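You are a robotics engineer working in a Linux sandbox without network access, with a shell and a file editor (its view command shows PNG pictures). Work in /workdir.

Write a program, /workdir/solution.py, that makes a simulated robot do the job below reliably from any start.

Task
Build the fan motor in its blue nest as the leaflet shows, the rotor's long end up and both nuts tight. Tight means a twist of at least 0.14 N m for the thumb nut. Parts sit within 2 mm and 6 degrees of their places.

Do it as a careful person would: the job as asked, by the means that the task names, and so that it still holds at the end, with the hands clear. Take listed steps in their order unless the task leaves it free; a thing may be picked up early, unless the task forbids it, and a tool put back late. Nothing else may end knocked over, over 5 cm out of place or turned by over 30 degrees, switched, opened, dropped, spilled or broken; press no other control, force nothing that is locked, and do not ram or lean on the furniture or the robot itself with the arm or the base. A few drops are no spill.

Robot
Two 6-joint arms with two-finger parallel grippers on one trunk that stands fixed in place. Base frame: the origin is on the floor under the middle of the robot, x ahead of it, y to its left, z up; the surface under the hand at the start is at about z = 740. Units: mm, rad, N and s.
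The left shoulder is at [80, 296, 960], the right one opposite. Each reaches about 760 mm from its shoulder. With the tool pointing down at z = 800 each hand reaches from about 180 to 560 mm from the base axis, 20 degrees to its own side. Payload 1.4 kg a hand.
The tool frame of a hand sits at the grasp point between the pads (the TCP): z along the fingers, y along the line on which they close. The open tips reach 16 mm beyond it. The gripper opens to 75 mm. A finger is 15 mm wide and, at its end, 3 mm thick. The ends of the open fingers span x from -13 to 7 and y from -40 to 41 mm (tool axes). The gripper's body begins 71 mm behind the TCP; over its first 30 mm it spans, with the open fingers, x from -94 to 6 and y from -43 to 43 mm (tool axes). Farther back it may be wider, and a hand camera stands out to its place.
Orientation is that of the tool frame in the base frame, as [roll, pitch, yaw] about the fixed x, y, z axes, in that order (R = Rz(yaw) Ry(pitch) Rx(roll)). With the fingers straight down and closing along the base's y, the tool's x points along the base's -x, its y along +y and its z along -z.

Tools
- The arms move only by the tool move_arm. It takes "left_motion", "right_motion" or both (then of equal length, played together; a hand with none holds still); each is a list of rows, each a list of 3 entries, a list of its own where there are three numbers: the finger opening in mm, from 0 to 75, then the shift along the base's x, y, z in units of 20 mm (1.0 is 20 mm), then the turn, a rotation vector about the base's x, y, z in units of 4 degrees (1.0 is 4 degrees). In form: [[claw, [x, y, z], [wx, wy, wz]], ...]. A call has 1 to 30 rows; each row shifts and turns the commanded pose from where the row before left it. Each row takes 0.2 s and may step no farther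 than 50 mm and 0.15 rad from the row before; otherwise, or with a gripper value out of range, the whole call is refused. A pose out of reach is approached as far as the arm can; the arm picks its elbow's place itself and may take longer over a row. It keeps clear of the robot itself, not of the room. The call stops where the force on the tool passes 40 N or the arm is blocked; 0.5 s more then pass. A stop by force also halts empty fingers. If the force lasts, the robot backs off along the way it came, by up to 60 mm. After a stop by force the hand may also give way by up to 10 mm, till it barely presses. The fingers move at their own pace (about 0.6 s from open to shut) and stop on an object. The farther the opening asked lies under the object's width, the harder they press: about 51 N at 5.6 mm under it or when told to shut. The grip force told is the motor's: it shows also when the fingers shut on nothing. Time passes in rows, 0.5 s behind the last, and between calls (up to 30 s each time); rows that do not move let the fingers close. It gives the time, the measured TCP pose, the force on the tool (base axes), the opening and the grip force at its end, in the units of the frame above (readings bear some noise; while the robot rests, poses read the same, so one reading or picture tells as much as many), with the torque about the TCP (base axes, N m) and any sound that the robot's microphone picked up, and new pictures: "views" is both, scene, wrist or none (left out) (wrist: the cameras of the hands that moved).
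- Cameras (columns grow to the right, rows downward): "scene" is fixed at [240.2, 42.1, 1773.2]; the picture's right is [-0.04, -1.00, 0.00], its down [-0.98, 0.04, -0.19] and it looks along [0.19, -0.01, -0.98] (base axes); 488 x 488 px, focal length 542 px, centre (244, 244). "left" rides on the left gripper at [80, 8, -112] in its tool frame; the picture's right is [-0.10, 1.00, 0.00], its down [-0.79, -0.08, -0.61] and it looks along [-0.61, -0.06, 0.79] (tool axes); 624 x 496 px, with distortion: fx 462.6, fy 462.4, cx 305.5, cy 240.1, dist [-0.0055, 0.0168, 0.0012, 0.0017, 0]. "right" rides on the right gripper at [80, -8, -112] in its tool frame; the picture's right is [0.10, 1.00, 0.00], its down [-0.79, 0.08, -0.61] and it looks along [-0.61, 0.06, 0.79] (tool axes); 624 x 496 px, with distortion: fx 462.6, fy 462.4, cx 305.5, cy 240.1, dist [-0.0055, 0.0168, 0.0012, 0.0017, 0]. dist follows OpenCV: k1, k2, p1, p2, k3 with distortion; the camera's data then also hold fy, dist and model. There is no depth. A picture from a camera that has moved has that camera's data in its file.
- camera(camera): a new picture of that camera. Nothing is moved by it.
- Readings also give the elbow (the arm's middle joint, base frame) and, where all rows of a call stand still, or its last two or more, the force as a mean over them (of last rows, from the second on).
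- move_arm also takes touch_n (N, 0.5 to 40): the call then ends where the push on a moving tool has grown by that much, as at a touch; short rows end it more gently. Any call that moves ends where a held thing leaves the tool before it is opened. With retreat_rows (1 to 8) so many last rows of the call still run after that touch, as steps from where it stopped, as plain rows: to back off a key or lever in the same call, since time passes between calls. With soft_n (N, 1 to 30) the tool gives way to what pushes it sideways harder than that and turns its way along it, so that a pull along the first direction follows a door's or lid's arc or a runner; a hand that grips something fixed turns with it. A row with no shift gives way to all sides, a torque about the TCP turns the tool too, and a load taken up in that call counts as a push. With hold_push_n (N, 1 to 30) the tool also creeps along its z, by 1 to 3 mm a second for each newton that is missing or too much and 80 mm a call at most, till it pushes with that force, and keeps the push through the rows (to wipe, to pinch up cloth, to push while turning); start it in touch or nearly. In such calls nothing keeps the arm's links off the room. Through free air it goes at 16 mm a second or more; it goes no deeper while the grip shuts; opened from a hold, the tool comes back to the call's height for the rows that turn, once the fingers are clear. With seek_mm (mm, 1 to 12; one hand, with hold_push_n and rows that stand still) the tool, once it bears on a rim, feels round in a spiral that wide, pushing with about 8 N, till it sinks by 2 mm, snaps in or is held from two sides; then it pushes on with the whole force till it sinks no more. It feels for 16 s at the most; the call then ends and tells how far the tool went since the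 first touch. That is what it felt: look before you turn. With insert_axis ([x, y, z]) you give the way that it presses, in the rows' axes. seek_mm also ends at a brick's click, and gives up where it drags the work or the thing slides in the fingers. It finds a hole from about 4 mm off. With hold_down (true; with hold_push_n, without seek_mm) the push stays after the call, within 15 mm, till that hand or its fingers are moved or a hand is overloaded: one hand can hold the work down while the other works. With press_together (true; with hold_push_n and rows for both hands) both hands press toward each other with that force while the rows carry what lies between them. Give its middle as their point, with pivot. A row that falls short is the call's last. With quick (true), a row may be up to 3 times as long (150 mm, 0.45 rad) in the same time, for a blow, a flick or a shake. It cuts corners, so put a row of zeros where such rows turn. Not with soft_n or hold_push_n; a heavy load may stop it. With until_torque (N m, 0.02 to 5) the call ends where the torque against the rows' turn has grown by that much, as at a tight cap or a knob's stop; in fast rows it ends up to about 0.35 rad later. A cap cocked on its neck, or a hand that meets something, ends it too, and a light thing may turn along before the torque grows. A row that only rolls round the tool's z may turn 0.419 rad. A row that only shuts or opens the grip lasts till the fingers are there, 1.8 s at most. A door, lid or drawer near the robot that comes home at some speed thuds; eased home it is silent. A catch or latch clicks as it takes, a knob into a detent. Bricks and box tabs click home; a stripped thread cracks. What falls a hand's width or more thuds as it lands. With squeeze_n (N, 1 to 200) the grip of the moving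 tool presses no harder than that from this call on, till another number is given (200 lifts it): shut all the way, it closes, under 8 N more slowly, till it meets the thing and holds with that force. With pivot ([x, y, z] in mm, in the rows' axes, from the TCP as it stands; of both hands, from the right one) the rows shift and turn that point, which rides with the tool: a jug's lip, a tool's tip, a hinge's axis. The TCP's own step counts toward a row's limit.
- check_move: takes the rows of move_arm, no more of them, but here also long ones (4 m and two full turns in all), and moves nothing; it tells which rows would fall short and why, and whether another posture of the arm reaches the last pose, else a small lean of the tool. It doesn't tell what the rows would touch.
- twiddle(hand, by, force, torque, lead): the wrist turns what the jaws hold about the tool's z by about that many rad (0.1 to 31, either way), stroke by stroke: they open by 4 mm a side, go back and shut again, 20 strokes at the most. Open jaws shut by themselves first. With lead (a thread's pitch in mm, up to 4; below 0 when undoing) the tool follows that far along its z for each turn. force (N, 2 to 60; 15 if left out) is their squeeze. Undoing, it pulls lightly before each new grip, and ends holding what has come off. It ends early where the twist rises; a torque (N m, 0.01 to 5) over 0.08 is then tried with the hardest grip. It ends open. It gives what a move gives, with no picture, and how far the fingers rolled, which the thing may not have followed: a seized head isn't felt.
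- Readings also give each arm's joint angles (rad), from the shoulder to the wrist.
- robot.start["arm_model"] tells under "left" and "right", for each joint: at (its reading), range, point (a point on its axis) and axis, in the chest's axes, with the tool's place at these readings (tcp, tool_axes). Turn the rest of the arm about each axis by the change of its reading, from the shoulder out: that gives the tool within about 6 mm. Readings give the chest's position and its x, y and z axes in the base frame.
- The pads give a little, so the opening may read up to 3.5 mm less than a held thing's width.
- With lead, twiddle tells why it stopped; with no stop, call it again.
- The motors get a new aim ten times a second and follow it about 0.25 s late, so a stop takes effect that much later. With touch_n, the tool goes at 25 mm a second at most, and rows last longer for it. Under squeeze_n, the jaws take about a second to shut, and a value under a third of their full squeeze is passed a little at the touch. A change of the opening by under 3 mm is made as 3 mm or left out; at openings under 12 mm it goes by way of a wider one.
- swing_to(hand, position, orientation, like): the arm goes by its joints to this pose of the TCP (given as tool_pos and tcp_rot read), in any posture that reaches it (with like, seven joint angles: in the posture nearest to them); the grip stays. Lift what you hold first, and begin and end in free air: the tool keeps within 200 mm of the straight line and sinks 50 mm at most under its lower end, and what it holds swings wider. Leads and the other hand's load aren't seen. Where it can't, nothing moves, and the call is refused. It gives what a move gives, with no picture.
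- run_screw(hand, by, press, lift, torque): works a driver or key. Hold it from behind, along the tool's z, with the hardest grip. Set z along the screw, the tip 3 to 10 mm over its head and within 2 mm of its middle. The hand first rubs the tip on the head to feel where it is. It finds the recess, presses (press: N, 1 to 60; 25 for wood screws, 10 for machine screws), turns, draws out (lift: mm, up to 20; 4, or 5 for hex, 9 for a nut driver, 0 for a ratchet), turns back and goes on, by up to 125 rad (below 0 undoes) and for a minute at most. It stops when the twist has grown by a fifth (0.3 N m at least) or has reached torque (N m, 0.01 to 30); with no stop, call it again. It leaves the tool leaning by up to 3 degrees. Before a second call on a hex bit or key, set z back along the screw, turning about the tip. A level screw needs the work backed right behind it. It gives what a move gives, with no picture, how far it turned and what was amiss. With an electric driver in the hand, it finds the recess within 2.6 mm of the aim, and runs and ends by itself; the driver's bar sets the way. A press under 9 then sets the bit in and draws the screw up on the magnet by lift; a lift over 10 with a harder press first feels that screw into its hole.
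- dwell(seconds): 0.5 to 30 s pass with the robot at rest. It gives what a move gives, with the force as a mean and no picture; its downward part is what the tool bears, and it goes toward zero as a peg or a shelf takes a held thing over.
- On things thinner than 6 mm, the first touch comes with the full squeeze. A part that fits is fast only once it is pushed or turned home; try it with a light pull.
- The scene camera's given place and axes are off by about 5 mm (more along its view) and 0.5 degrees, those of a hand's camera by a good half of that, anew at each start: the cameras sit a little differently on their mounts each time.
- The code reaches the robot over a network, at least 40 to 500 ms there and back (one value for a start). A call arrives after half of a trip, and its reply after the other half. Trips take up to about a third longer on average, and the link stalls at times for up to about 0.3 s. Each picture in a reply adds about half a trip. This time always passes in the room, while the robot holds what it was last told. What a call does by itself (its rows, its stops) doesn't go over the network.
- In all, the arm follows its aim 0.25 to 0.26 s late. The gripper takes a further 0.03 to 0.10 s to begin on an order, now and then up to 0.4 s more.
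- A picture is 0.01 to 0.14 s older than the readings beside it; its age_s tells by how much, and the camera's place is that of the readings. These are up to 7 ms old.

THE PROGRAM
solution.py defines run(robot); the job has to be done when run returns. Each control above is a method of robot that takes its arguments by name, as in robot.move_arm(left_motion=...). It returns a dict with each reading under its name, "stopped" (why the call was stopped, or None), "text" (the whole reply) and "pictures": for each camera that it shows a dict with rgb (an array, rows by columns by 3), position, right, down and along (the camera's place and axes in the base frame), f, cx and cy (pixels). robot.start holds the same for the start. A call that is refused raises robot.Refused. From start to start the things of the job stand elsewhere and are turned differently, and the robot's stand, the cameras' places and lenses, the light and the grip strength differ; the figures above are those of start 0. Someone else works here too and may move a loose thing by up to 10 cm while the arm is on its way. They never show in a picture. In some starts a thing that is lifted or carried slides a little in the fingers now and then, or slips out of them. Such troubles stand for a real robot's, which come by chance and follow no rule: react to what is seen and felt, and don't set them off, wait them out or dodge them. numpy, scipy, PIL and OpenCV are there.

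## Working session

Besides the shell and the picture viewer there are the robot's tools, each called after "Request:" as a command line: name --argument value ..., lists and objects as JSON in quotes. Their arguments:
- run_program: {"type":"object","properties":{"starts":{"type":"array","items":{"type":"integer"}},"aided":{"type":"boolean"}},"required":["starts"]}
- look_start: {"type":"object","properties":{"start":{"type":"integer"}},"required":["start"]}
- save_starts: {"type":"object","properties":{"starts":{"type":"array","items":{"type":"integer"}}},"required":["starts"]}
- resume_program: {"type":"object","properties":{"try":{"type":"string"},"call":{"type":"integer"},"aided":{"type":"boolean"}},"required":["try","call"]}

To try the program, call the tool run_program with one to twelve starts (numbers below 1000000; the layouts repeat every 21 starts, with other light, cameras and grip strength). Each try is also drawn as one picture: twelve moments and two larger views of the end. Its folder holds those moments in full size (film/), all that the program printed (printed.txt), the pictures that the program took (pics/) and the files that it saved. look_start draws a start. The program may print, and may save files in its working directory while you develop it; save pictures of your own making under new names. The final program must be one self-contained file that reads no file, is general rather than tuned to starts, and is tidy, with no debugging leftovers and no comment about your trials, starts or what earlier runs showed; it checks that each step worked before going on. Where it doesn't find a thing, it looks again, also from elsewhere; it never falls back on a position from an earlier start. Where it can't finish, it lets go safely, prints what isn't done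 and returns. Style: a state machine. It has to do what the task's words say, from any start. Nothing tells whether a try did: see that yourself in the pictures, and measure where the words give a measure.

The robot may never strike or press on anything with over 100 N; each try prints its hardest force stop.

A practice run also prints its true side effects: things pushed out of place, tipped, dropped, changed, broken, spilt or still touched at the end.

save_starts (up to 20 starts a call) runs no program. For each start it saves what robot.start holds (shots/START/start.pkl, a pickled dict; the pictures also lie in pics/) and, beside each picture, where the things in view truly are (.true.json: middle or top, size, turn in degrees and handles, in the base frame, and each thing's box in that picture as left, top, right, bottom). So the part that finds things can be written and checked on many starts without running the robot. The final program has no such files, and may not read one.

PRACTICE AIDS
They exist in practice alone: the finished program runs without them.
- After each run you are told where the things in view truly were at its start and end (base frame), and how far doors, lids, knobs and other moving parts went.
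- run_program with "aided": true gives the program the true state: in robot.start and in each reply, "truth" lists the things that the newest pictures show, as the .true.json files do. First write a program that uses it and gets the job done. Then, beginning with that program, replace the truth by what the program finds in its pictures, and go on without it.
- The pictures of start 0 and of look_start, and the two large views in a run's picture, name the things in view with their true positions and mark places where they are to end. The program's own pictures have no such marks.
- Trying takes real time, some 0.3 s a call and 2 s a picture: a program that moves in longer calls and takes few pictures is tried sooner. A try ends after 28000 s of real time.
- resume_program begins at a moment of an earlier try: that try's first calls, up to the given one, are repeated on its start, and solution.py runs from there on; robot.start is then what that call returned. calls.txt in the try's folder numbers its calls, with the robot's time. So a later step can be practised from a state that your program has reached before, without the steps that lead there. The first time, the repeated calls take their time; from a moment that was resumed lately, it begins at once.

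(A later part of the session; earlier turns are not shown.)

```bash
cd /workdir && cat src/e_hand.py
```

```text
# ---------------------------------------------------------------------------------------------
# A hand: where it truly is, and how to take it somewhere
# ---------------------------------------------------------------------------------------------

OPEN = 75.0
HARDEST = 200.0
FRICTION = np.array([5.5, 15.0, 8.0, 6.5, 7.5, 5.0]) * 1e-3  # how far each joint trails its aim (rad)
SCATTER = np.array([1.5, 3.0, 3.5, 3.5, 2.0, 2.0]) * 1e-3  # of where a joint comes to rest (rad)
WANDER = 0.7  # of where the tool comes to rest besides (mm)
PLAY = np.array([3.0, 0.5, 0.5, 1.0, 2.0, 1.0]) * 1e-3  # half the backlash of each joint (rad)
STIFFNESS = np.array([80.0, 80.0, 80.0, 10.0, 10.0, 10.0])  # N m per rad
LINK_MASSES = (1.2, 1.0, 0.45, 0.4, 0.75)
NO_FORCE = np.zeros(3)

# The errors that each hand learns from its pictures.
OFFSETS, SAG, SLACK, TOOL, FRAME, LOCAL, SUBJECT = (slice(i, i + 6) for i in range(0, 42, 6))
ERROR_SPREAD = np.r_[0.0, [0.04] * 5, 0.06 / STIFFNESS, [0.4] * 6, [1.5] * 3, 0.01, 0.01, 0.0,
                     25.0, 25.0, 6.0, 0.012, 0.012, 0.08, [0.5] * 3, [0.002] * 3, [0.0] * 6]
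MIDDLE = np.array([520.0, 0.0, BENCH])  # the frame's own error turns about this point


class Trouble(Exception):
    """Something went otherwise than planned; the step may be tried again."""


def lever(arm):
    """Turns a nudge about one point into the same nudge about a point `arm` further."""
    matrix = np.eye(6)
    matrix[:3, 3:] = np.cross(arm, np.eye(3))
    return matrix


class Lag:
    """Learns where the joints rest beside their aim: off by a droop, and behind by friction."""

    def __init__(self):
        self.values = np.r_[np.zeros(6), FRICTION]
        self.doubt = np.diag(np.r_[[0.002] * 6, 0.25 * FRICTION, [1.0] * 3] ** 2)

    def offset(self, lead):
        """`lead` is the way that each joint went last, from -1 to 1."""
        return self.values[:6] - lead * self.values[6:]

    def learn(self, surprise, lead, way, jacobian):
        """Takes in how far the joints missed. Returns the share of it that is drift of the commanded pose."""
        self.doubt += np.diag(np.r_[np.full(6, 0.0015 ** 2 * way), (0.15 * FRICTION) ** 2 * way, [0.15 ** 2] * 3])
        moved = np.abs(lead) > 0.99
        per_mm = np.linalg.pinv(jacobian)[moved, :3]
        slopes = np.hstack([np.eye(6)[moved], -np.diag(lead)[moved], per_mm])
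        spread = slopes @ self.doubt @ slopes.T + np.diag(SCATTER[moved] ** 2) + per_mm @ per_mm.T * WANDER ** 2
        weighted = np.linalg.solve(spread, surprise[moved])
        step = self.doubt @ slopes.T @ weighted * 4 / max(4.0, math.sqrt(surprise[moved] @ weighted))
        self.doubt -= self.doubt @ slopes.T @ np.linalg.solve(spread, slopes @ self.doubt)
        self.values += step[:12]
        return step[12:]


class Hand:
    """Poses are true ones, in the frame that the nest fixes; `joints` are the motors' readings."""

    def __init__(self, robot, name):
        self.robot = robot
        self.name = name
        self.side = 1 if name == "left" else -1
        self.chain = Chain(robot.start, name)
        self.errors = np.zeros(len(ERROR_SPREAD))
        self.errors[SAG] = 0.08 / STIFFNESS
        self.doubt = np.diag(ERROR_SPREAD ** 2)
        self.lag = Lag()
        self.subject = None
        self.load = None
        self.weight = 0.0
        self.push = NO_FORCE
        self.slack = np.zeros(6)
        self.claw = OPEN
        self.joints = np.array(robot.start[name + "_joint angles"])[self.chain.used]
        self.take(robot.start)
        self.command, self.aim = self.read, self.joints
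        self.mount = inverse(self.read) @ View(robot.start["pictures"][name]).camera

    # ----- readings

    def take(self, reply):
        self.reply = reply
        self.read = pose(reply[self.name + "_tool_pos"],
                         Rotation.from_euler("xyz", reply[self.name + "_tcp_rot"]).as_matrix())
        self.opening = reply[self.name + "_opening"]
        joints = np.array(reply[self.name + "_joint angles"])[self.chain.used]
        weights = np.array([5.0] * 3 + [0.7e3] * 3)  # against the noise of the joints' own readings
        slopes = self.chain.jacobian(joints) * weights[:, None]
        miss = difference(self.read, self.chain.forward(joints)) * weights
        self.pass_through(joints + np.linalg.solve(slopes.T @ slopes + 1e6 * np.eye(6), slopes.T @ miss))

    def pass_through(self, joints):
        """Follows the backlash, and lets the local error fade with the way gone."""
        self.slack = np.clip(self.slack + (joints - self.joints) / PLAY, -1, 1)
        kept = math.exp(-np.linalg.norm(joints - self.joints) / 0.6)
        self.joints = joints
        self.errors[LOCAL] *= kept
        self.doubt[LOCAL] *= kept
        self.doubt[:, LOCAL] *= kept
        self.doubt[LOCAL, LOCAL] += np.diag(ERROR_SPREAD[LOCAL] ** 2) * (1 - kept ** 2) * 1.3

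    def twist(self, axis):
        """The torque that the motors tell of, about the upright line through `axis` (N m)."""
        force = self.reply[self.name + "_ft_force"]
        return self.reply[self.name + "_torque"][2] + np.cross(self.place[:3, 3] - axis, force)[2] / 1000

    def model(self, joints):
        """The true pose at these readings, and how it depends on the errors."""
        tool, points, axes = self.chain.frames(joints)
        centres = [points[1:3].mean(0), points[2:4].mean(0), points[3], points[4], apply(tool, [-43, 0, -95])]
        torque = (np.cross(tool[:3, 3] - points, -self.push - self.weight * UP) * axes).sum(1) / 1000
        for link, (mass, centre) in enumerate(zip(LINK_MASSES, centres)):
            torque[:link + 2] += (np.cross(centre - points, -9.81e-3 * mass * UP) * axes).sum(1)[:link + 2]
        slack = -PLAY * self.slack
        e = self.errors
        true_joints = joints + e[OFFSETS] + e[SAG] * torque + (1 + e[SLACK]) * slack
        place = nudged(pose(MIDDLE), e[FRAME]) @ pose(-MIDDLE) @ self.chain.forward(true_joints)
        place = nudged(place @ nudged(np.eye(4), e[TOOL]), e[LOCAL])
        jacobian = self.chain.jacobian(true_joints)
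        return place, np.hstack([jacobian, jacobian * torque, jacobian * slack, np.kron(np.eye(2), place[:3, :3]),
                                 lever(place[:3, 3] - MIDDLE - e[FRAME][:3]), np.eye(6), np.zeros((6, 6))])

    @property
    def place(self):
        return self.model(self.joints)[0]

    def joints_for(self, target, joints=None):
        """The readings at which the tool is at `target`, and what is missed (mm)."""
        joints = self.chain.guess(target) if joints is None else joints
        for _ in range(2):
            joints, miss = self.chain.solve(self.chain.forward(joints) @ inverse(self.model(joints)[0]) @ target, joints)
        return joints, miss

    def reach(self, target, bend=0.7):
        """The readings for `target` if it lies well within reach, else None."""
        joints, miss = self.joints_for(target)
        room = np.minimum(joints - self.chain.limits[:, 0], self.chain.limits[:, 1] - joints)
        return joints if miss < 0.5 and joints[2] > bend and room.min() > 0.12 else None

    def bearing_of(self, point):
        """The heading that points straight out from the shoulder toward `point`, and its distance."""
        way = np.asarray(point)[:2] - self.chain.points[0][:2]
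        return math.atan2(way[1], way[0]), float(np.linalg.norm(way))

    def nearest(self, target):
        """The readings for `target`, drawn toward the shoulder as far as is needed to reach it."""
        heading = self.bearing_of(target[:3, 3])[0]
        for back in range(0, 300, 8):
            joints = self.reach(shifted(target, -back * level(heading)), 0.62)
            if joints is not None:
                return joints
        raise Trouble(f"a pose is out of the {self.name} arm's reach")

    def spheres(self, joints):
        """Balls (x, y, z, radius) that cover the arm from the shoulder to the fingertips."""
        tool, points, _ = self.chain.frames(joints)
        links = np.vstack([np.linspace(points[1], points[2], 6), np.linspace(points[2], points[3], 6), points[4]])
        return np.vstack([np.c_[links, np.full(len(links), 60.0)],
                          np.c_[apply(tool, HAND_BALLS[:, :3]), HAND_BALLS[:, 3]]])

    def body(self):
        return gripper_shape(self.opening, self.side), self.place

    # ----- pictures

    def view(self):
        """A picture from this hand's camera, at the pose that the camera is believed to have."""
        if self.name not in (self.reply.get("pictures") or {}):
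            self.reply = {**self.reply, "pictures": self.robot.camera(camera=self.name)["pictures"]}
        view = View(self.reply["pictures"][self.name])
        view.camera = self.place @ self.mount
        return view

    def find_mount(self):
        """Measures how the camera sits, from the outline of the fingers."""
        view = self.view()
        view.camera = self.mount
        fingers = gripper_shape(self.opening, self.side)
        fingers.solids = []
        tries = []
        for depth in (-4, 0, 4):
            start = pose(view.camera[:3, 2] * depth)
            shift, score = view.best_shift(fingers, start, 30)
            tries.append((score, shifted(start, (view.rays(view.centre + shift) - view.rays(view.centre)) * 130)))
        fit = view.fit(fingers, np.eye(4), uncertainty(3, 0.25), start=max(tries, key=lambda t: t[0])[1],
                       spreads=WIDE)
        if fit.good(0.75):
            self.mount = inverse(fit.place) @ self.mount
        return fit.good(0.75)

    def attend(self, place, covariance):
        """Makes a loose thing the subject, whose pose is then learnt along with the hand's errors."""
        self.subject = place
        self.errors[SUBJECT] = 0
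        self.doubt[SUBJECT] = self.doubt[:, SUBJECT] = 0
        self.doubt[SUBJECT, SUBJECT] = covariance

    def loosen(self, home, covariance, kept):
        """Allows for the subject having been pushed about within its play round `home`."""
        self.subject = nudged(home, kept * difference(self.subject, home))
        self.doubt[SUBJECT] *= kept
        self.doubt[:, SUBJECT] *= kept
        self.doubt[SUBJECT, SUBJECT] += covariance * (1 - kept ** 2)

    def measure(self, view, shape, place=None, others=(), **options):
        """Fits a fixed thing at `place`, or else the subject."""
        loose = place is None
        place = self.subject if loose else place
        tool, slopes = self.model(self.joints)
        slopes = -lever(place[:3, 3] - tool[:3, 3]) @ slopes
        slopes[:, SUBJECT] = np.eye(6) * loose
        covariance = slopes @ self.doubt @ slopes.T
        fit = view.fit(shape, place, covariance, [self.body(), *others], **options)
        fit.slopes, fit.covariance, fit.step = slopes, covariance, difference(fit.place, place)
        return fit

    def learn(self, fit, view):
        record("fit", self, fit=fit)  #D
        shared = self.doubt @ fit.slopes.T
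        self.errors += shared @ np.linalg.solve(fit.covariance, fit.step)
        self.doubt -= shared @ np.linalg.solve(np.eye(6) + fit.information @ fit.covariance, fit.information) @ shared.T
        self.doubt = (self.doubt + self.doubt.T) / 2
        self.doubt[LOCAL, LOCAL] += np.diag(ERROR_SPREAD[LOCAL] ** 2) * 0.03
        if self.subject is not None:
            self.subject = nudged(self.subject, self.errors[SUBJECT])
            self.errors[SUBJECT] = 0
        view.camera = self.place @ self.mount

    def track(self, view, shape, place=None, others=(), agreement=0.7):
        """Learns from a thing in the picture, searching more widely if it is not where expected."""
        fit = self.measure(view, shape, place, others)
        if fit.count > 40 and fit.agreement < agreement:
            self.doubt[LOCAL, LOCAL] += uncertainty(2.5, 0.6)
            start = view.locate(shape, self.subject if place is None else place, 36, [self.body(), *others])[0]
            fits = [self.measure(view, shape, place, others, **options)
                    for options in ({}, {"start": start, "spreads": WIDE})]
            fit = max(fits, key=lambda found: found.agreement)
        if fit.good(count=40):
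            self.learn(fit, view)
        trace(f"[{fit.agreement:.2f}/{fit.count}]", end="")  #D
        return fit.good(count=40)

    # ----- moves

    def play(self, aims, claw, **options):
        """One row for each set of joint aims, or more where the step would be too long."""
        steps = []
        for aim in aims:
            whole = difference(self.chain.forward(aim), self.command)
            count = 1 + int(max(np.linalg.norm(whole[:3]) / 47, np.linalg.norm(whole[3:]) / 0.145))
            steps += [whole / count] * count
            self.command, self.aim = nudged(self.command, whole), aim
        self.send(steps, claw, **options)

    def send(self, steps, claw, look=False, **options):
        self.claw = float(claw)
        rows = [[self.claw, (step[:3] / 20).tolist(), (step[3:] / (4 * DEG)).tolist()]
                for step in steps + [np.zeros(6)] * look]
        for first in range(0, len(rows), 30):
            if look and first + 30 >= len(rows):
                options["views"] = "wrist"
            reply = self.robot.move_arm(**{self.name + "_motion": rows[first:first + 30]}, **options)
            self.take(reply)
            record("move", self, options=options)  #D
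            if "the measured one" in reply["text"] or "out of reach" in reply["text"]:
                self.command, self.aim = self.read, self.joints
            if reply["stopped"]:
                raise Trouble(reply["stopped"])

    def aim_for(self, joints, lead):
        """The aim at which the joints rest at these readings, under the load and the push."""
        torque = self.chain.jacobian(joints)[:3].T @ (self.push + self.weight * UP) / 1000
        return joints + torque / STIFFNESS - self.lag.offset(lead)

    def spaced(self, route, pace):
        """Joint readings for rows of at most `pace` mm along the route, easing in and out."""
        fine = np.vstack([np.linspace(a, b, 2 + int(np.abs(b - a).max() / 0.05))[:-1]
                          for a, b in zip(route, route[1:])] + [route[-1]])
        poses = [self.chain.forward(joints) for joints in fine]
        steps = np.array([difference(b, a) for a, b in zip(poses, poses[1:])])
        way = np.r_[0, np.cumsum(np.maximum(np.linalg.norm(steps[:, :3], axis=1),
                                            np.linalg.norm(steps[:, 3:], axis=1) * 280) + 1e-9)]
        count = math.ceil(way[-1] / pace) + (way[-1] > pace / 2)
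        speeds = np.minimum(1, np.minimum(np.arange(count) + 1, count - np.arange(count)) / 2)
        marks = np.cumsum(speeds) / speeds.sum() * way[-1]
        return np.array([np.interp(marks, way, column) for column in fine.T]).T

    def follow(self, route, pace=38, claw=None, free=True, **options):
        """Follows a list of joint readings. `free` tells that nothing is touched at the end."""
        start, lead, aims = self.joints, np.zeros(6), []
        for joints in self.spaced([start, *route], pace):
            lead = np.clip(lead + (joints - self.joints) / 1.2e-3, -1, 1)
            aims.append(self.aim_for(joints, lead))
            self.pass_through(joints)
        self.play(aims, self.claw if claw is None else claw, **options)
        if free:
            record("land", self, miss=self.joints - route[-1], lead=lead, way=route[-1] - start)  #D
            way, jacobian = np.linalg.norm(self.joints - start), self.chain.jacobian(self.joints)
            self.command = shifted(self.command, self.lag.learn(self.joints - route[-1], lead, way, jacobian))

    def line(self, targets):
        """Joint readings along straight lines through the given poses."""
        route, place, joints = [], self.place, self.joints
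        for target in targets:
            step = difference(target, place)
            count = 1 + int(max(np.linalg.norm(step[:3]) / 20, np.linalg.norm(step[3:]) / 0.1))
            for i in range(count):
                joints, miss = self.joints_for(nudged(place, step * (i + 1) / count), joints)
                if miss > 3 or joints[2] < 0.35:
                    raise Trouble(f"a pose is out of the {self.name} arm's reach")
                route.append(joints)
            place = target
        return route

    def fine(self, target, point):
        """Readings for a pose close by. A small turn of the shoulder is left to the wrist, which is finer."""
        joints = self.line([target])[-1]
        spare = joints[0] - self.joints[0]
        if abs(spare) < 0.005:
            slopes = np.diag([1, 1, 1, 25, 25, 100]) @ lever(point - self.place[:3, 3]) @ self.chain.jacobian(joints)
            joints += np.r_[-spare, np.linalg.lstsq(slopes[:, 1:], slopes[:, 0] * spare, rcond=None)[0]]
        return joints

    def go(self, *targets, **options):
        self.follow(self.line(targets), **options)

    def settle(self, target, tolerance, claw=None):
        """Goes to a pose close by, and again while the readings tell that it was missed."""
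        for attempt in range(8):
            if np.abs(difference(self.place, target)[:3]).max() < tolerance * (1 + 0.1 * attempt):
                return
            self.follow([self.fine(target, apply(target, [0, 0, FINGER_END]))], pace=3, claw=claw)

    def ease(self):
        """Ends any push, so that the arm stays where it is when the fingers open."""
        self.push = NO_FORCE
        self.play([self.aim_for(self.joints, 0)], self.claw)

    def grip(self, claw, **options):
        self.send([np.zeros(6)], claw, **options)

    def lookout(self, heading, radius):
        """The readings at which the camera looks over the bench from high up."""
        target = pose(self.chain.points[0] * [1, 1, 0] + radius * level(heading) + (BENCH + 235) * UP,
                      tool_axes(heading, 5 * DEG))
        return self.chain.solve(target, self.chain.guess(target))[0]

    def sight(self, point, heading, tilt, distance):
        """A pose at which the camera sees `point` beside the fingertips."""
        axes = tool_axes(heading, tilt)
        return pose(point - axes @ (LENS + distance * np.array([-0.41, 0, 0.91])), axes)


class Load:
    """A part between the fingers; its poses are in the tool frame."""

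    SNUG = uncertainty([0.5, 0.25, 0.5], [0.3, 0.7, 0.3])
    LOOSE = uncertainty([4.0, 0.6, 4.0], [0.5, 6.0, 0.5])

    def __init__(self, hand, kind, place):
        self.hand = hand
        self.kind = kind
        self.held = self.anchor = inverse(hand.place) @ place
        self.agreement = None

    @property
    def place(self):
        return self.hand.place @ self.held

    def is_there(self):
        return -4.5 < self.hand.opening - self.kind.width < 3

    def check(self, view, others=()):
        """Measures how the part sits in the fingers, since it may have slid."""
        if not self.is_there():
            raise Trouble(f"the {self.kind.name} is not in the fingers")
        tool, others = self.hand.place, [self.hand.body(), *others]
        axes = np.kron(np.eye(2), tool[:3, :3])
        anchor = tool @ self.anchor
        fit = view.fit(self.kind.shape, anchor, axes @ self.SNUG @ axes.T, others, start=self.place)
        moved = separation(fit.place, anchor) > 1.2
        if self.agreement is None or moved or fit.agreement < self.agreement - 0.12:
            leaning = [nudged(self.place, np.r_[0, 0, 0, tool[:3, 1] * lean * DEG]) for lean in (-14, -7, 0, 7, 14)]
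            starts = [fit.place, view.search(self.kind.shape, leaning, 40, others)[0]]
            loose = max((view.fit(self.kind.shape, anchor, axes @ self.LOOSE @ axes.T, others, start, spreads)
                         for start, spreads in zip(starts, (NARROW, WIDE))), key=lambda found: found.agreement)
            if moved or loose.agreement > fit.agreement + 0.05:
                fit = loose
                trace(" slid", difference(inverse(tool) @ fit.place, self.anchor) * D6, end="")  #D
            if not fit.good():
                raise Trouble(f"the {self.kind.name} does not sit well in the fingers")
            self.anchor, self.agreement = inverse(tool) @ fit.place, fit.agreement
        trace(f"[h{fit.agreement:.2f}]", end="")  #D
        self.held = inverse(tool) @ fit.place
```

```bash
cd /workdir && cat src/f_survey.py src/g_site.py
```

```text
# ---------------------------------------------------------------------------------------------
# Finding things on the bench by their colours
# ---------------------------------------------------------------------------------------------

CELL = 2.0
GRID_CORNER = np.array([200.0, -640.0])
GRID_SIZE = (310, 660)  # cells along x (columns) and y (rows)


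def ramp(values, low, high):
    return np.clip((values - low) / (high - low), 0, 1).astype(np.float32)


def tints(view):
    """For each colour of note, how much each pixel has it; all are judged against the green mat."""
    logs = np.log(view.rgb + 10)
    red, blue, light = logs[..., 0] - logs[..., 1], logs[..., 2] - logs[..., 1], logs.mean(2)
    green = (red < -0.25) & (blue < 0.1)
    if green.sum() < 200:
        raise Trouble("the mat is not in view")
    red, blue, light = (channel - np.median(channel[green]) for channel in (red, blue, light))
    warm = ramp(red, 0.2, 0.36)
    return {"mat": (1 - warm) * ramp(np.abs(blue), 0.34, 0.2),
            "blue": ramp(blue - 0.4 * red, 0.3, 0.42),
            "grey": warm * ramp(red, 0.85, 0.7) * ramp(blue, -0.1, 0.0) * ramp(light, -0.45, -0.2),
            "brass": warm * ramp(red, 1.05, 0.9) * ramp(blue, 0.05, -0.1),
            "copper": ramp(red, 0.7, 0.9) * ramp(blue, 0.05, -0.15),
            "red": ramp(red, 0.58, 0.72) * ramp(blue, -0.15, 0.0),
            "dark": ramp(light, -0.25, -0.5)}


def from_above(view, image, height):
    """The image laid out on the grid, right for what lies `height` above the bench."""
    cells = np.array([[CELL, 0, GRID_CORNER[0]], [0, CELL, GRID_CORNER[1]], [0, 0, BENCH + height], [0, 0, 1]])
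    lens = np.array([[view.focal[0], 0, view.centre[0]], [0, view.focal[1], view.centre[1]], [0, 0, 1]])
    mapping = lens @ (inverse(view.camera) @ cells)[:3]
    flat = cv2.warpPerspective(image, mapping, GRID_SIZE, flags=cv2.INTER_LINEAR | cv2.WARP_INVERSE_MAP)
    columns, rows = np.meshgrid(*map(np.arange, GRID_SIZE), sparse=True)
    return flat * (mapping[2, 0] * columns + mapping[2, 1] * rows + mapping[2, 2] > 0)


def on_bench(cells):
    """The places of cells that are given as (column, row)."""
    cells = np.asarray(cells, float)
    return np.concatenate([GRID_CORNER + CELL * cells, np.full_like(cells[..., :1], BENCH)], -1)


def cells_of(points):
    return np.rint((points[:, :2] - GRID_CORNER) / CELL).astype(np.int32)


def blue_patch(view):
    """The rough pose of the nest, up to quarter turns, or None if it does not show whole."""
    blue = (from_above(view, tints(view)["blue"], 12) > 0.5).astype(np.uint8)
    blue = cv2.morphologyEx(cv2.morphologyEx(blue, cv2.MORPH_OPEN, np.ones((2, 2))), cv2.MORPH_CLOSE, np.ones((9, 9)))
    outlines = cv2.findContours(blue, cv2.RETR_EXTERNAL, cv2.CHAIN_APPROX_NONE)[0]
    if not outlines:
        return None
    middle, size, angle = cv2.minAreaRect(max(outlines, key=lambda line: cv2.contourArea(cv2.convexHull(line))))
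    whole = 68 < min(size) * CELL and 95 < max(size) * CELL < 190
    return upright(on_bench(middle), angle * DEG) if whole else None


def clear_of_robot(view, body, spheres):
    """1 for the pixels that show neither this gripper nor the other arm."""
    clear = np.ones(view.rgb.shape[:2], np.uint8)
    shape, place = body
    for solid in shape.solids:
        corners = view.project(apply(place, solid.corners))
        cv2.fillConvexPoly(clear, cv2.convexHull(np.clip(corners, -5000, 5000).astype(np.int32)), 0)
    for *centre, radius in spheres:
        depth = apply(inverse(view.camera), centre)[2]
        if depth > radius:
            cv2.circle(clear, tuple(map(int, view.project(centre))), int(view.focal[0] * radius / depth), 0, -1)
    return cv2.erode(clear, np.ones((9, 9))).astype(np.float32)


def ring_mean(image, inner, outer):
    steps = np.arange(-int(outer / CELL), int(outer / CELL) + 1) * CELL
    radius = np.hypot(*np.meshgrid(steps, steps))
    ring = ((radius >= inner) & (radius <= outer)).astype(np.float32)
    return cv2.filter2D(image, -1, ring / ring.sum(), borderType=cv2.BORDER_CONSTANT)


def likely_places(view, colours, clear, kind):
    """The places on the bench at which the picture has all the signs of a kind, the best first."""
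    seen = from_above(view, clear, kind.face)
    score, valid = 0, True
    for colour, inner, outer, share in kind.signs:
        shown = ring_mean(seen, inner, outer)
        mean = ring_mean(from_above(view, colours[colour] * clear, kind.face), inner, outer) / (shown + 1e-3)
        valid = valid & (mean > share) & (shown > (0.45 if colour == "mat" else 0.75))
        score = score + mean * (0.4 if colour == "mat" else 1)
    score, places = (score * valid).astype(np.float32), []
    while score.max() > 0 and len(places) < 5:
        cell = cv2.minMaxLoc(score)[3]
        places.append(on_bench(cell))
        cv2.circle(score, cell, int(1.5 * kind.radius / CELL), 0, -1)
    return places


class Part:
    """A part that stands on the bench; `merit` tells how well it was seen."""

    def __init__(self, kind, place, merit):
        self.kind = kind
        self.place = place
        self.merit = merit

    @property
    def foot(self):
        return self.place[:3, 3]


class Chart:
    """What a round of pictures showed of the bench: the parts, and where else the mat is not bare."""

    CLUTTER_HEIGHT = 28.0

    def __init__(self, nest, fixed):
        self.nest = nest
        self.fixed = fixed
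        self.parts = []
        self.sights = []
        self.bare = np.zeros(GRID_SIZE[::-1], bool)
        self.room = np.full(GRID_SIZE[::-1], 1000.0)

    def of_kind(self, kind):
        return [part for part in self.parts if part.kind is kind]

    def add(self, view, body, spheres):
        colours, clear = tints(view), clear_of_robot(view, body, spheres)
        seen = from_above(view, clear, 0) > 0.9
        self.bare |= seen & (from_above(view, colours["mat"], 0) > 0.5)
        self.sights.append((view.eye, seen))
        for kind in KINDS:
            for foot in likely_places(view, colours, clear, kind):
                taken = [part.foot for part in self.parts if part.kind is not kind and part.kind.square]
                if all(np.linalg.norm(foot - other) > 40 for other in [self.nest, *taken]):
                    self.confirm(view, kind, foot, [body, *self.fixed])
        self.map_clutter()

    def confirm(self, view, kind, foot, others):
        start = view.search(kind.shape, kind.turns(foot), 4, others)[0]
        start[2, 3] = BENCH
        fit = view.fit(kind.shape, start, uncertainty([4, 4, 0.1], [0.1, 0.1, 4 if kind.square else 0.1]), others)
        if not fit.good(0.68, 50):
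            return
        part = Part(kind, fit.place, fit.agreement - np.linalg.norm(foot - view.eye) / 1000)
        rivals = [other for other in self.parts
                  if np.linalg.norm(other.foot - part.foot) < 0.7 * (kind.radius + other.kind.radius) + 4]
        if all(other.merit < part.merit for other in rivals):
            self.parts = [other for other in self.parts if other not in rivals] + [part]

    def map_clutter(self):
        """Finds what covers the mat without being a known thing, and each cell's distance from it."""
        posts = [(self.nest, 72, 18), (self.nest, 42, 103),
                 *((part.foot, part.kind.radius, part.kind.height) for part in self.parts)]
        ring = np.array([level(angle) for angle in np.arange(0, 2 * math.pi, 0.4)])
        clutter = np.zeros_like(self.bare)
        for eye, seen in self.sights:
            shown = seen.astype(np.uint8)
            for foot, radius, height in posts:
                rim = foot + (radius + 7) * ring
                cast = eye + (rim + height * UP - eye) * (eye[2] - BENCH) / (eye[2] - BENCH - height)
                cv2.fillConvexPoly(shown, cv2.convexHull(cells_of(np.vstack([rim, cast]))), 0)
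            clutter |= shown > 0
        clutter = cv2.morphologyEx((clutter & ~self.bare).astype(np.uint8), cv2.MORPH_OPEN, np.ones((4, 4)))
        self.room = cv2.distanceTransform(1 - clutter, cv2.DIST_L2, 3) * CELL

    def clearance(self, points, but=None):
        """How far the points keep from everything on the bench outside the nest."""
        columns, rows = np.clip(cells_of(points), 0, np.array(GRID_SIZE) - 1).T
        heights = points[:, 2] - BENCH
        gap = np.maximum(self.room[rows, columns], heights - self.CLUTTER_HEIGHT).min()
        for part in self.parts:
            if part is not but:
                gap = min(gap, part.kind.bounds.distance(points - part.foot))
        return gap


# ---------------------------------------------------------------------------------------------
# The workplace: what stands where, and which grasps and ways are free
# ---------------------------------------------------------------------------------------------

TILTS = np.arange(14, 51, 4) * DEG
MAT_REACH = 540.0  # the mat is taken to be free this far to either side of the nest
OVER_ALL = 115.0  # higher than any part
STACK_PLAY = uncertainty([1.0, 1.0, 0.2], [0.25, 0.25, 1.5])  # of the motor in its nest
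NUT_CLAW = 30.0
RELAY_COST = 16.0


class Plan:
    """How a part is to be moved: the hand's tilt, its headings, and a spot if it goes to the bench."""

    def __init__(self, cost, hand, part, tilt, take, give, spot=None):
        self.cost = cost
        self.hand = hand
        self.part = part
        self.tilt = tilt
        self.take = take
        self.give = give
        self.spot = spot


def tilt_cost(tilt):
    return 0.5 * abs(tilt / DEG - 18) + 1.5 * max(0.0, tilt / DEG - 34)


def release_claw(kind):
    return min(OPEN, kind.width + (16 if kind.square or kind is ROTOR else 8))


class Site:
    """The nest, the stack that is built in it, and the chart of the bench round it."""

    def __init__(self, hands, nest):
        self.hands = hands
        self.nest = self.home = self.stack = nest
        self.built = REAR
        self.chart = None

    def bodies(self):
        return [(NEST, self.nest), (self.built, self.stack)]

    def other(self, hand):
        return self.hands[hand is self.hands[0]]

    def seat(self, step, height):
        return self.stack @ pose([*step.centre, height])

    def hover(self, step):
        """The height from which a part comes straight down."""
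        return max(solid.z[1] for solid in self.built.solids) + 16

    # ----- looking

    def attend(self, hand):
        hand.attend(self.stack, STACK_PLAY)

    def observe(self, hand, cover=(), kept=0.94):
        """Corrects the hand's pose, that of the stack and that of the load from one picture."""
        view = hand.view()
        if hand.load:
            hand.load.check(view, self.bodies())
            cover = [*cover, (hand.load.kind.shape, hand.load.place)]
        hand.loosen(self.home, STACK_PLAY, kept)
        hand.track(view, NEST, self.nest, [*cover, (self.built, hand.subject)], 0.78)
        if not hand.track(view, self.built, None, [*cover, (NEST, self.nest)], 0.62):
            raise Trouble("the motor does not show as expected")
        self.stack = hand.subject
        return view

    # ----- room

    def clearance(self, points, but=None):
        gap = self.chart.clearance(points, but) - 4 if self.chart else np.inf
        near = points[np.linalg.norm(points - self.nest[:3, 3] - 50 * UP, axis=1) < 120]
        if len(near):
            gap = min(gap, *(shape.distance(apply(inverse(place), near)) for shape, place in self.bodies()))
        return gap

    def reaches(self, hand, target, bend=0.7):
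        """Whether the arm gets there, over the mat and away from the other arm."""
        joints = hand.reach(target, bend)
        if joints is None:
            return False
        own, other = hand.spheres(joints), self.other(hand).spheres(self.other(hand).joints)
        apart = np.linalg.norm(own[:, None, :3] - other[:, :3], axis=2) - own[:, 3:] - other[:, 3]
        return apart.min() > 0 and np.abs(own[-len(HAND_BALLS):, 1] - self.nest[1, 3]).max() < MAT_REACH

    def route(self, hand, target):
        """Readings for a way up, across and down to `target`, no higher than is needed."""
        points, end = gripper_points(hand.opening)[::3], hand.nearest(target)
        if hand.load:
            points = np.vstack([points, apply(hand.load.held, hand.load.kind.underside())])
        for height in (40, 65, 90, 125, 150, 180):
            ends = [hand.nearest(shifted(place, UP * max(0, BENCH + height - apply(place, points)[:, 2].min())))
                    for place in (hand.place, target)]
            swept = np.vstack([apply(hand.model(joints)[0], points) for joints in np.linspace(*ends, 24)])
            lowest = swept[:, 2].min() - BENCH
            if lowest > OVER_ALL or hand.load and lowest > 25 and self.clearance(swept) > 13:
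                break
        return [*ends, end]

    # ----- plans

    def best_heading(self, hand, kind, place, tilt, claw, rise, but=None):
        """The cheapest free heading at which to hold a part that is at `place`, as (cost, heading)."""
        foot = place[:3, 3]
        bearing, points, best = hand.bearing_of(foot)[0], gripper_points(claw), (np.inf, None)
        if hand.reach(kind.grasp(foot, bearing, tilt)) is None:
            return best
        if kind.square:
            swings = wrap(yaw_of(place) - bearing, 90 * DEG) + np.array([-90, 0, 90]) * DEG
        else:
            swings = np.arange(-60, 61, 7.5) * DEG
        for swing in sorted(swings, key=abs):
            cost, grasp = 0.15 * abs(swing) / DEG, kind.grasp(foot, bearing + swing, tilt)
            if cost >= best[0] or abs(swing) > 66 * DEG:
                break
            gap = self.clearance(apply(grasp, points), but)
            cost += 4 * max(0.0, 4.5 - gap)
            if (gap > 1 and cost < best[0] and self.reaches(hand, grasp)
                    and self.reaches(hand, shifted(grasp, rise * UP), 0.62)):
                best = cost, bearing + swing
        return best

    def taking(self, hand, part, tilt):
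        return self.best_heading(hand, part.kind, part.place, tilt, part.kind.claw, 30, part)

    def giving(self, hand, step, tilt):
        return self.best_heading(hand, step.kind, self.seat(step, step.rest), tilt, release_claw(step.kind),
                                 self.hover(step) - step.rest)

    def plan(self, step, may_relay):
        """The cheapest way to bring a part to its seat; it may be better set down nearer first."""
        ways = [(hand, tilt, tilt_cost(tilt), *self.giving(hand, step, tilt)) for hand in self.hands for tilt in TILTS]
        takes = {(hand, tilt, part): self.taking(hand, part, tilt)
                 for hand in self.hands for tilt in TILTS for part in self.chart.of_kind(step.kind)}
        plans = [Plan(base + giving + takes[hand, tilt, part][0], hand, part, tilt, takes[hand, tilt, part][1], give)
                 for hand, tilt, base, giving, give in ways for part in self.chart.of_kind(step.kind)]
        best = min(plans, key=lambda plan: plan.cost)
        finisher, _, base, giving, _ = min(ways, key=lambda way: way[2] + way[3])
        if may_relay and best.cost > base + giving + RELAY_COST * (2 if step.kind is ROTOR else 1):
            for (hand, tilt, part), (taking, take) in sorted(takes.items(), key=lambda t: tilt_cost(t[0][1]) + t[1][0]):
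                spot = take is not None and self.free_spot(hand, finisher, part, tilt)
                if spot:
                    return Plan(taking, hand, part, tilt, take, *spot)
        return best if best.cost < np.inf else None

    def free_spot(self, hand, finisher, part, tilt):
        """A heading and a bare place on the mat where one hand can leave a part for the next."""
        bare = cv2.distanceTransform(self.chart.bare.astype(np.uint8), cv2.DIST_L2, 3) * CELL
        spots = on_bench(list(itertools.product(range(50, 200, 10), range(10, GRID_SIZE[1], 10))))
        spots = spots[bare[tuple(cells_of(spots).T[::-1])] > part.kind.radius + 25]
        spots = sorted(spots, key=lambda spot: sum(abs(arm.bearing_of(spot)[1] - 440) for arm in (hand, finisher))
                       + 0.15 * np.linalg.norm(spot - part.foot))
        for spot in spots[:120]:
            heading = hand.bearing_of(spot)[0]
            grasp = part.kind.grasp(spot, heading, tilt)
            if (self.clearance(spot[None]) > part.kind.radius + 35
                    and self.clearance(apply(grasp, gripper_points(part.kind.claw)), part) > 8
                    and self.reaches(hand, grasp)):
                return heading, spot
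        return None

    def stroke(self, step):
        """The hand, its tilt and the headings, first to last, for turning a nut on its stud."""
        foot, points, best = self.seat(step, step.seat)[:3, 3], gripper_points(NUT_CLAW), (np.inf, None)
        for hand, tilt in itertools.product(self.hands, TILTS):
            headings = hand.bearing_of(foot)[0] + np.arange(72, -73, -6) * DEG
            free = [self.clearance(apply(grasp, points)) > 2.5 and self.reaches(hand, grasp, 0.62)
                    for grasp in (NUT.grasp(foot, heading, tilt) for heading in headings)]
            for is_free, run in itertools.groupby(zip(free, headings), key=lambda pair: pair[0]):
                run = [heading for _, heading in run]
                cost = tilt_cost(tilt) / 2 + 500 / len(run)
                if is_free and len(run) > 6 and cost < best[0]:
                    best = cost, (hand, tilt, run)
        return best[1]
```

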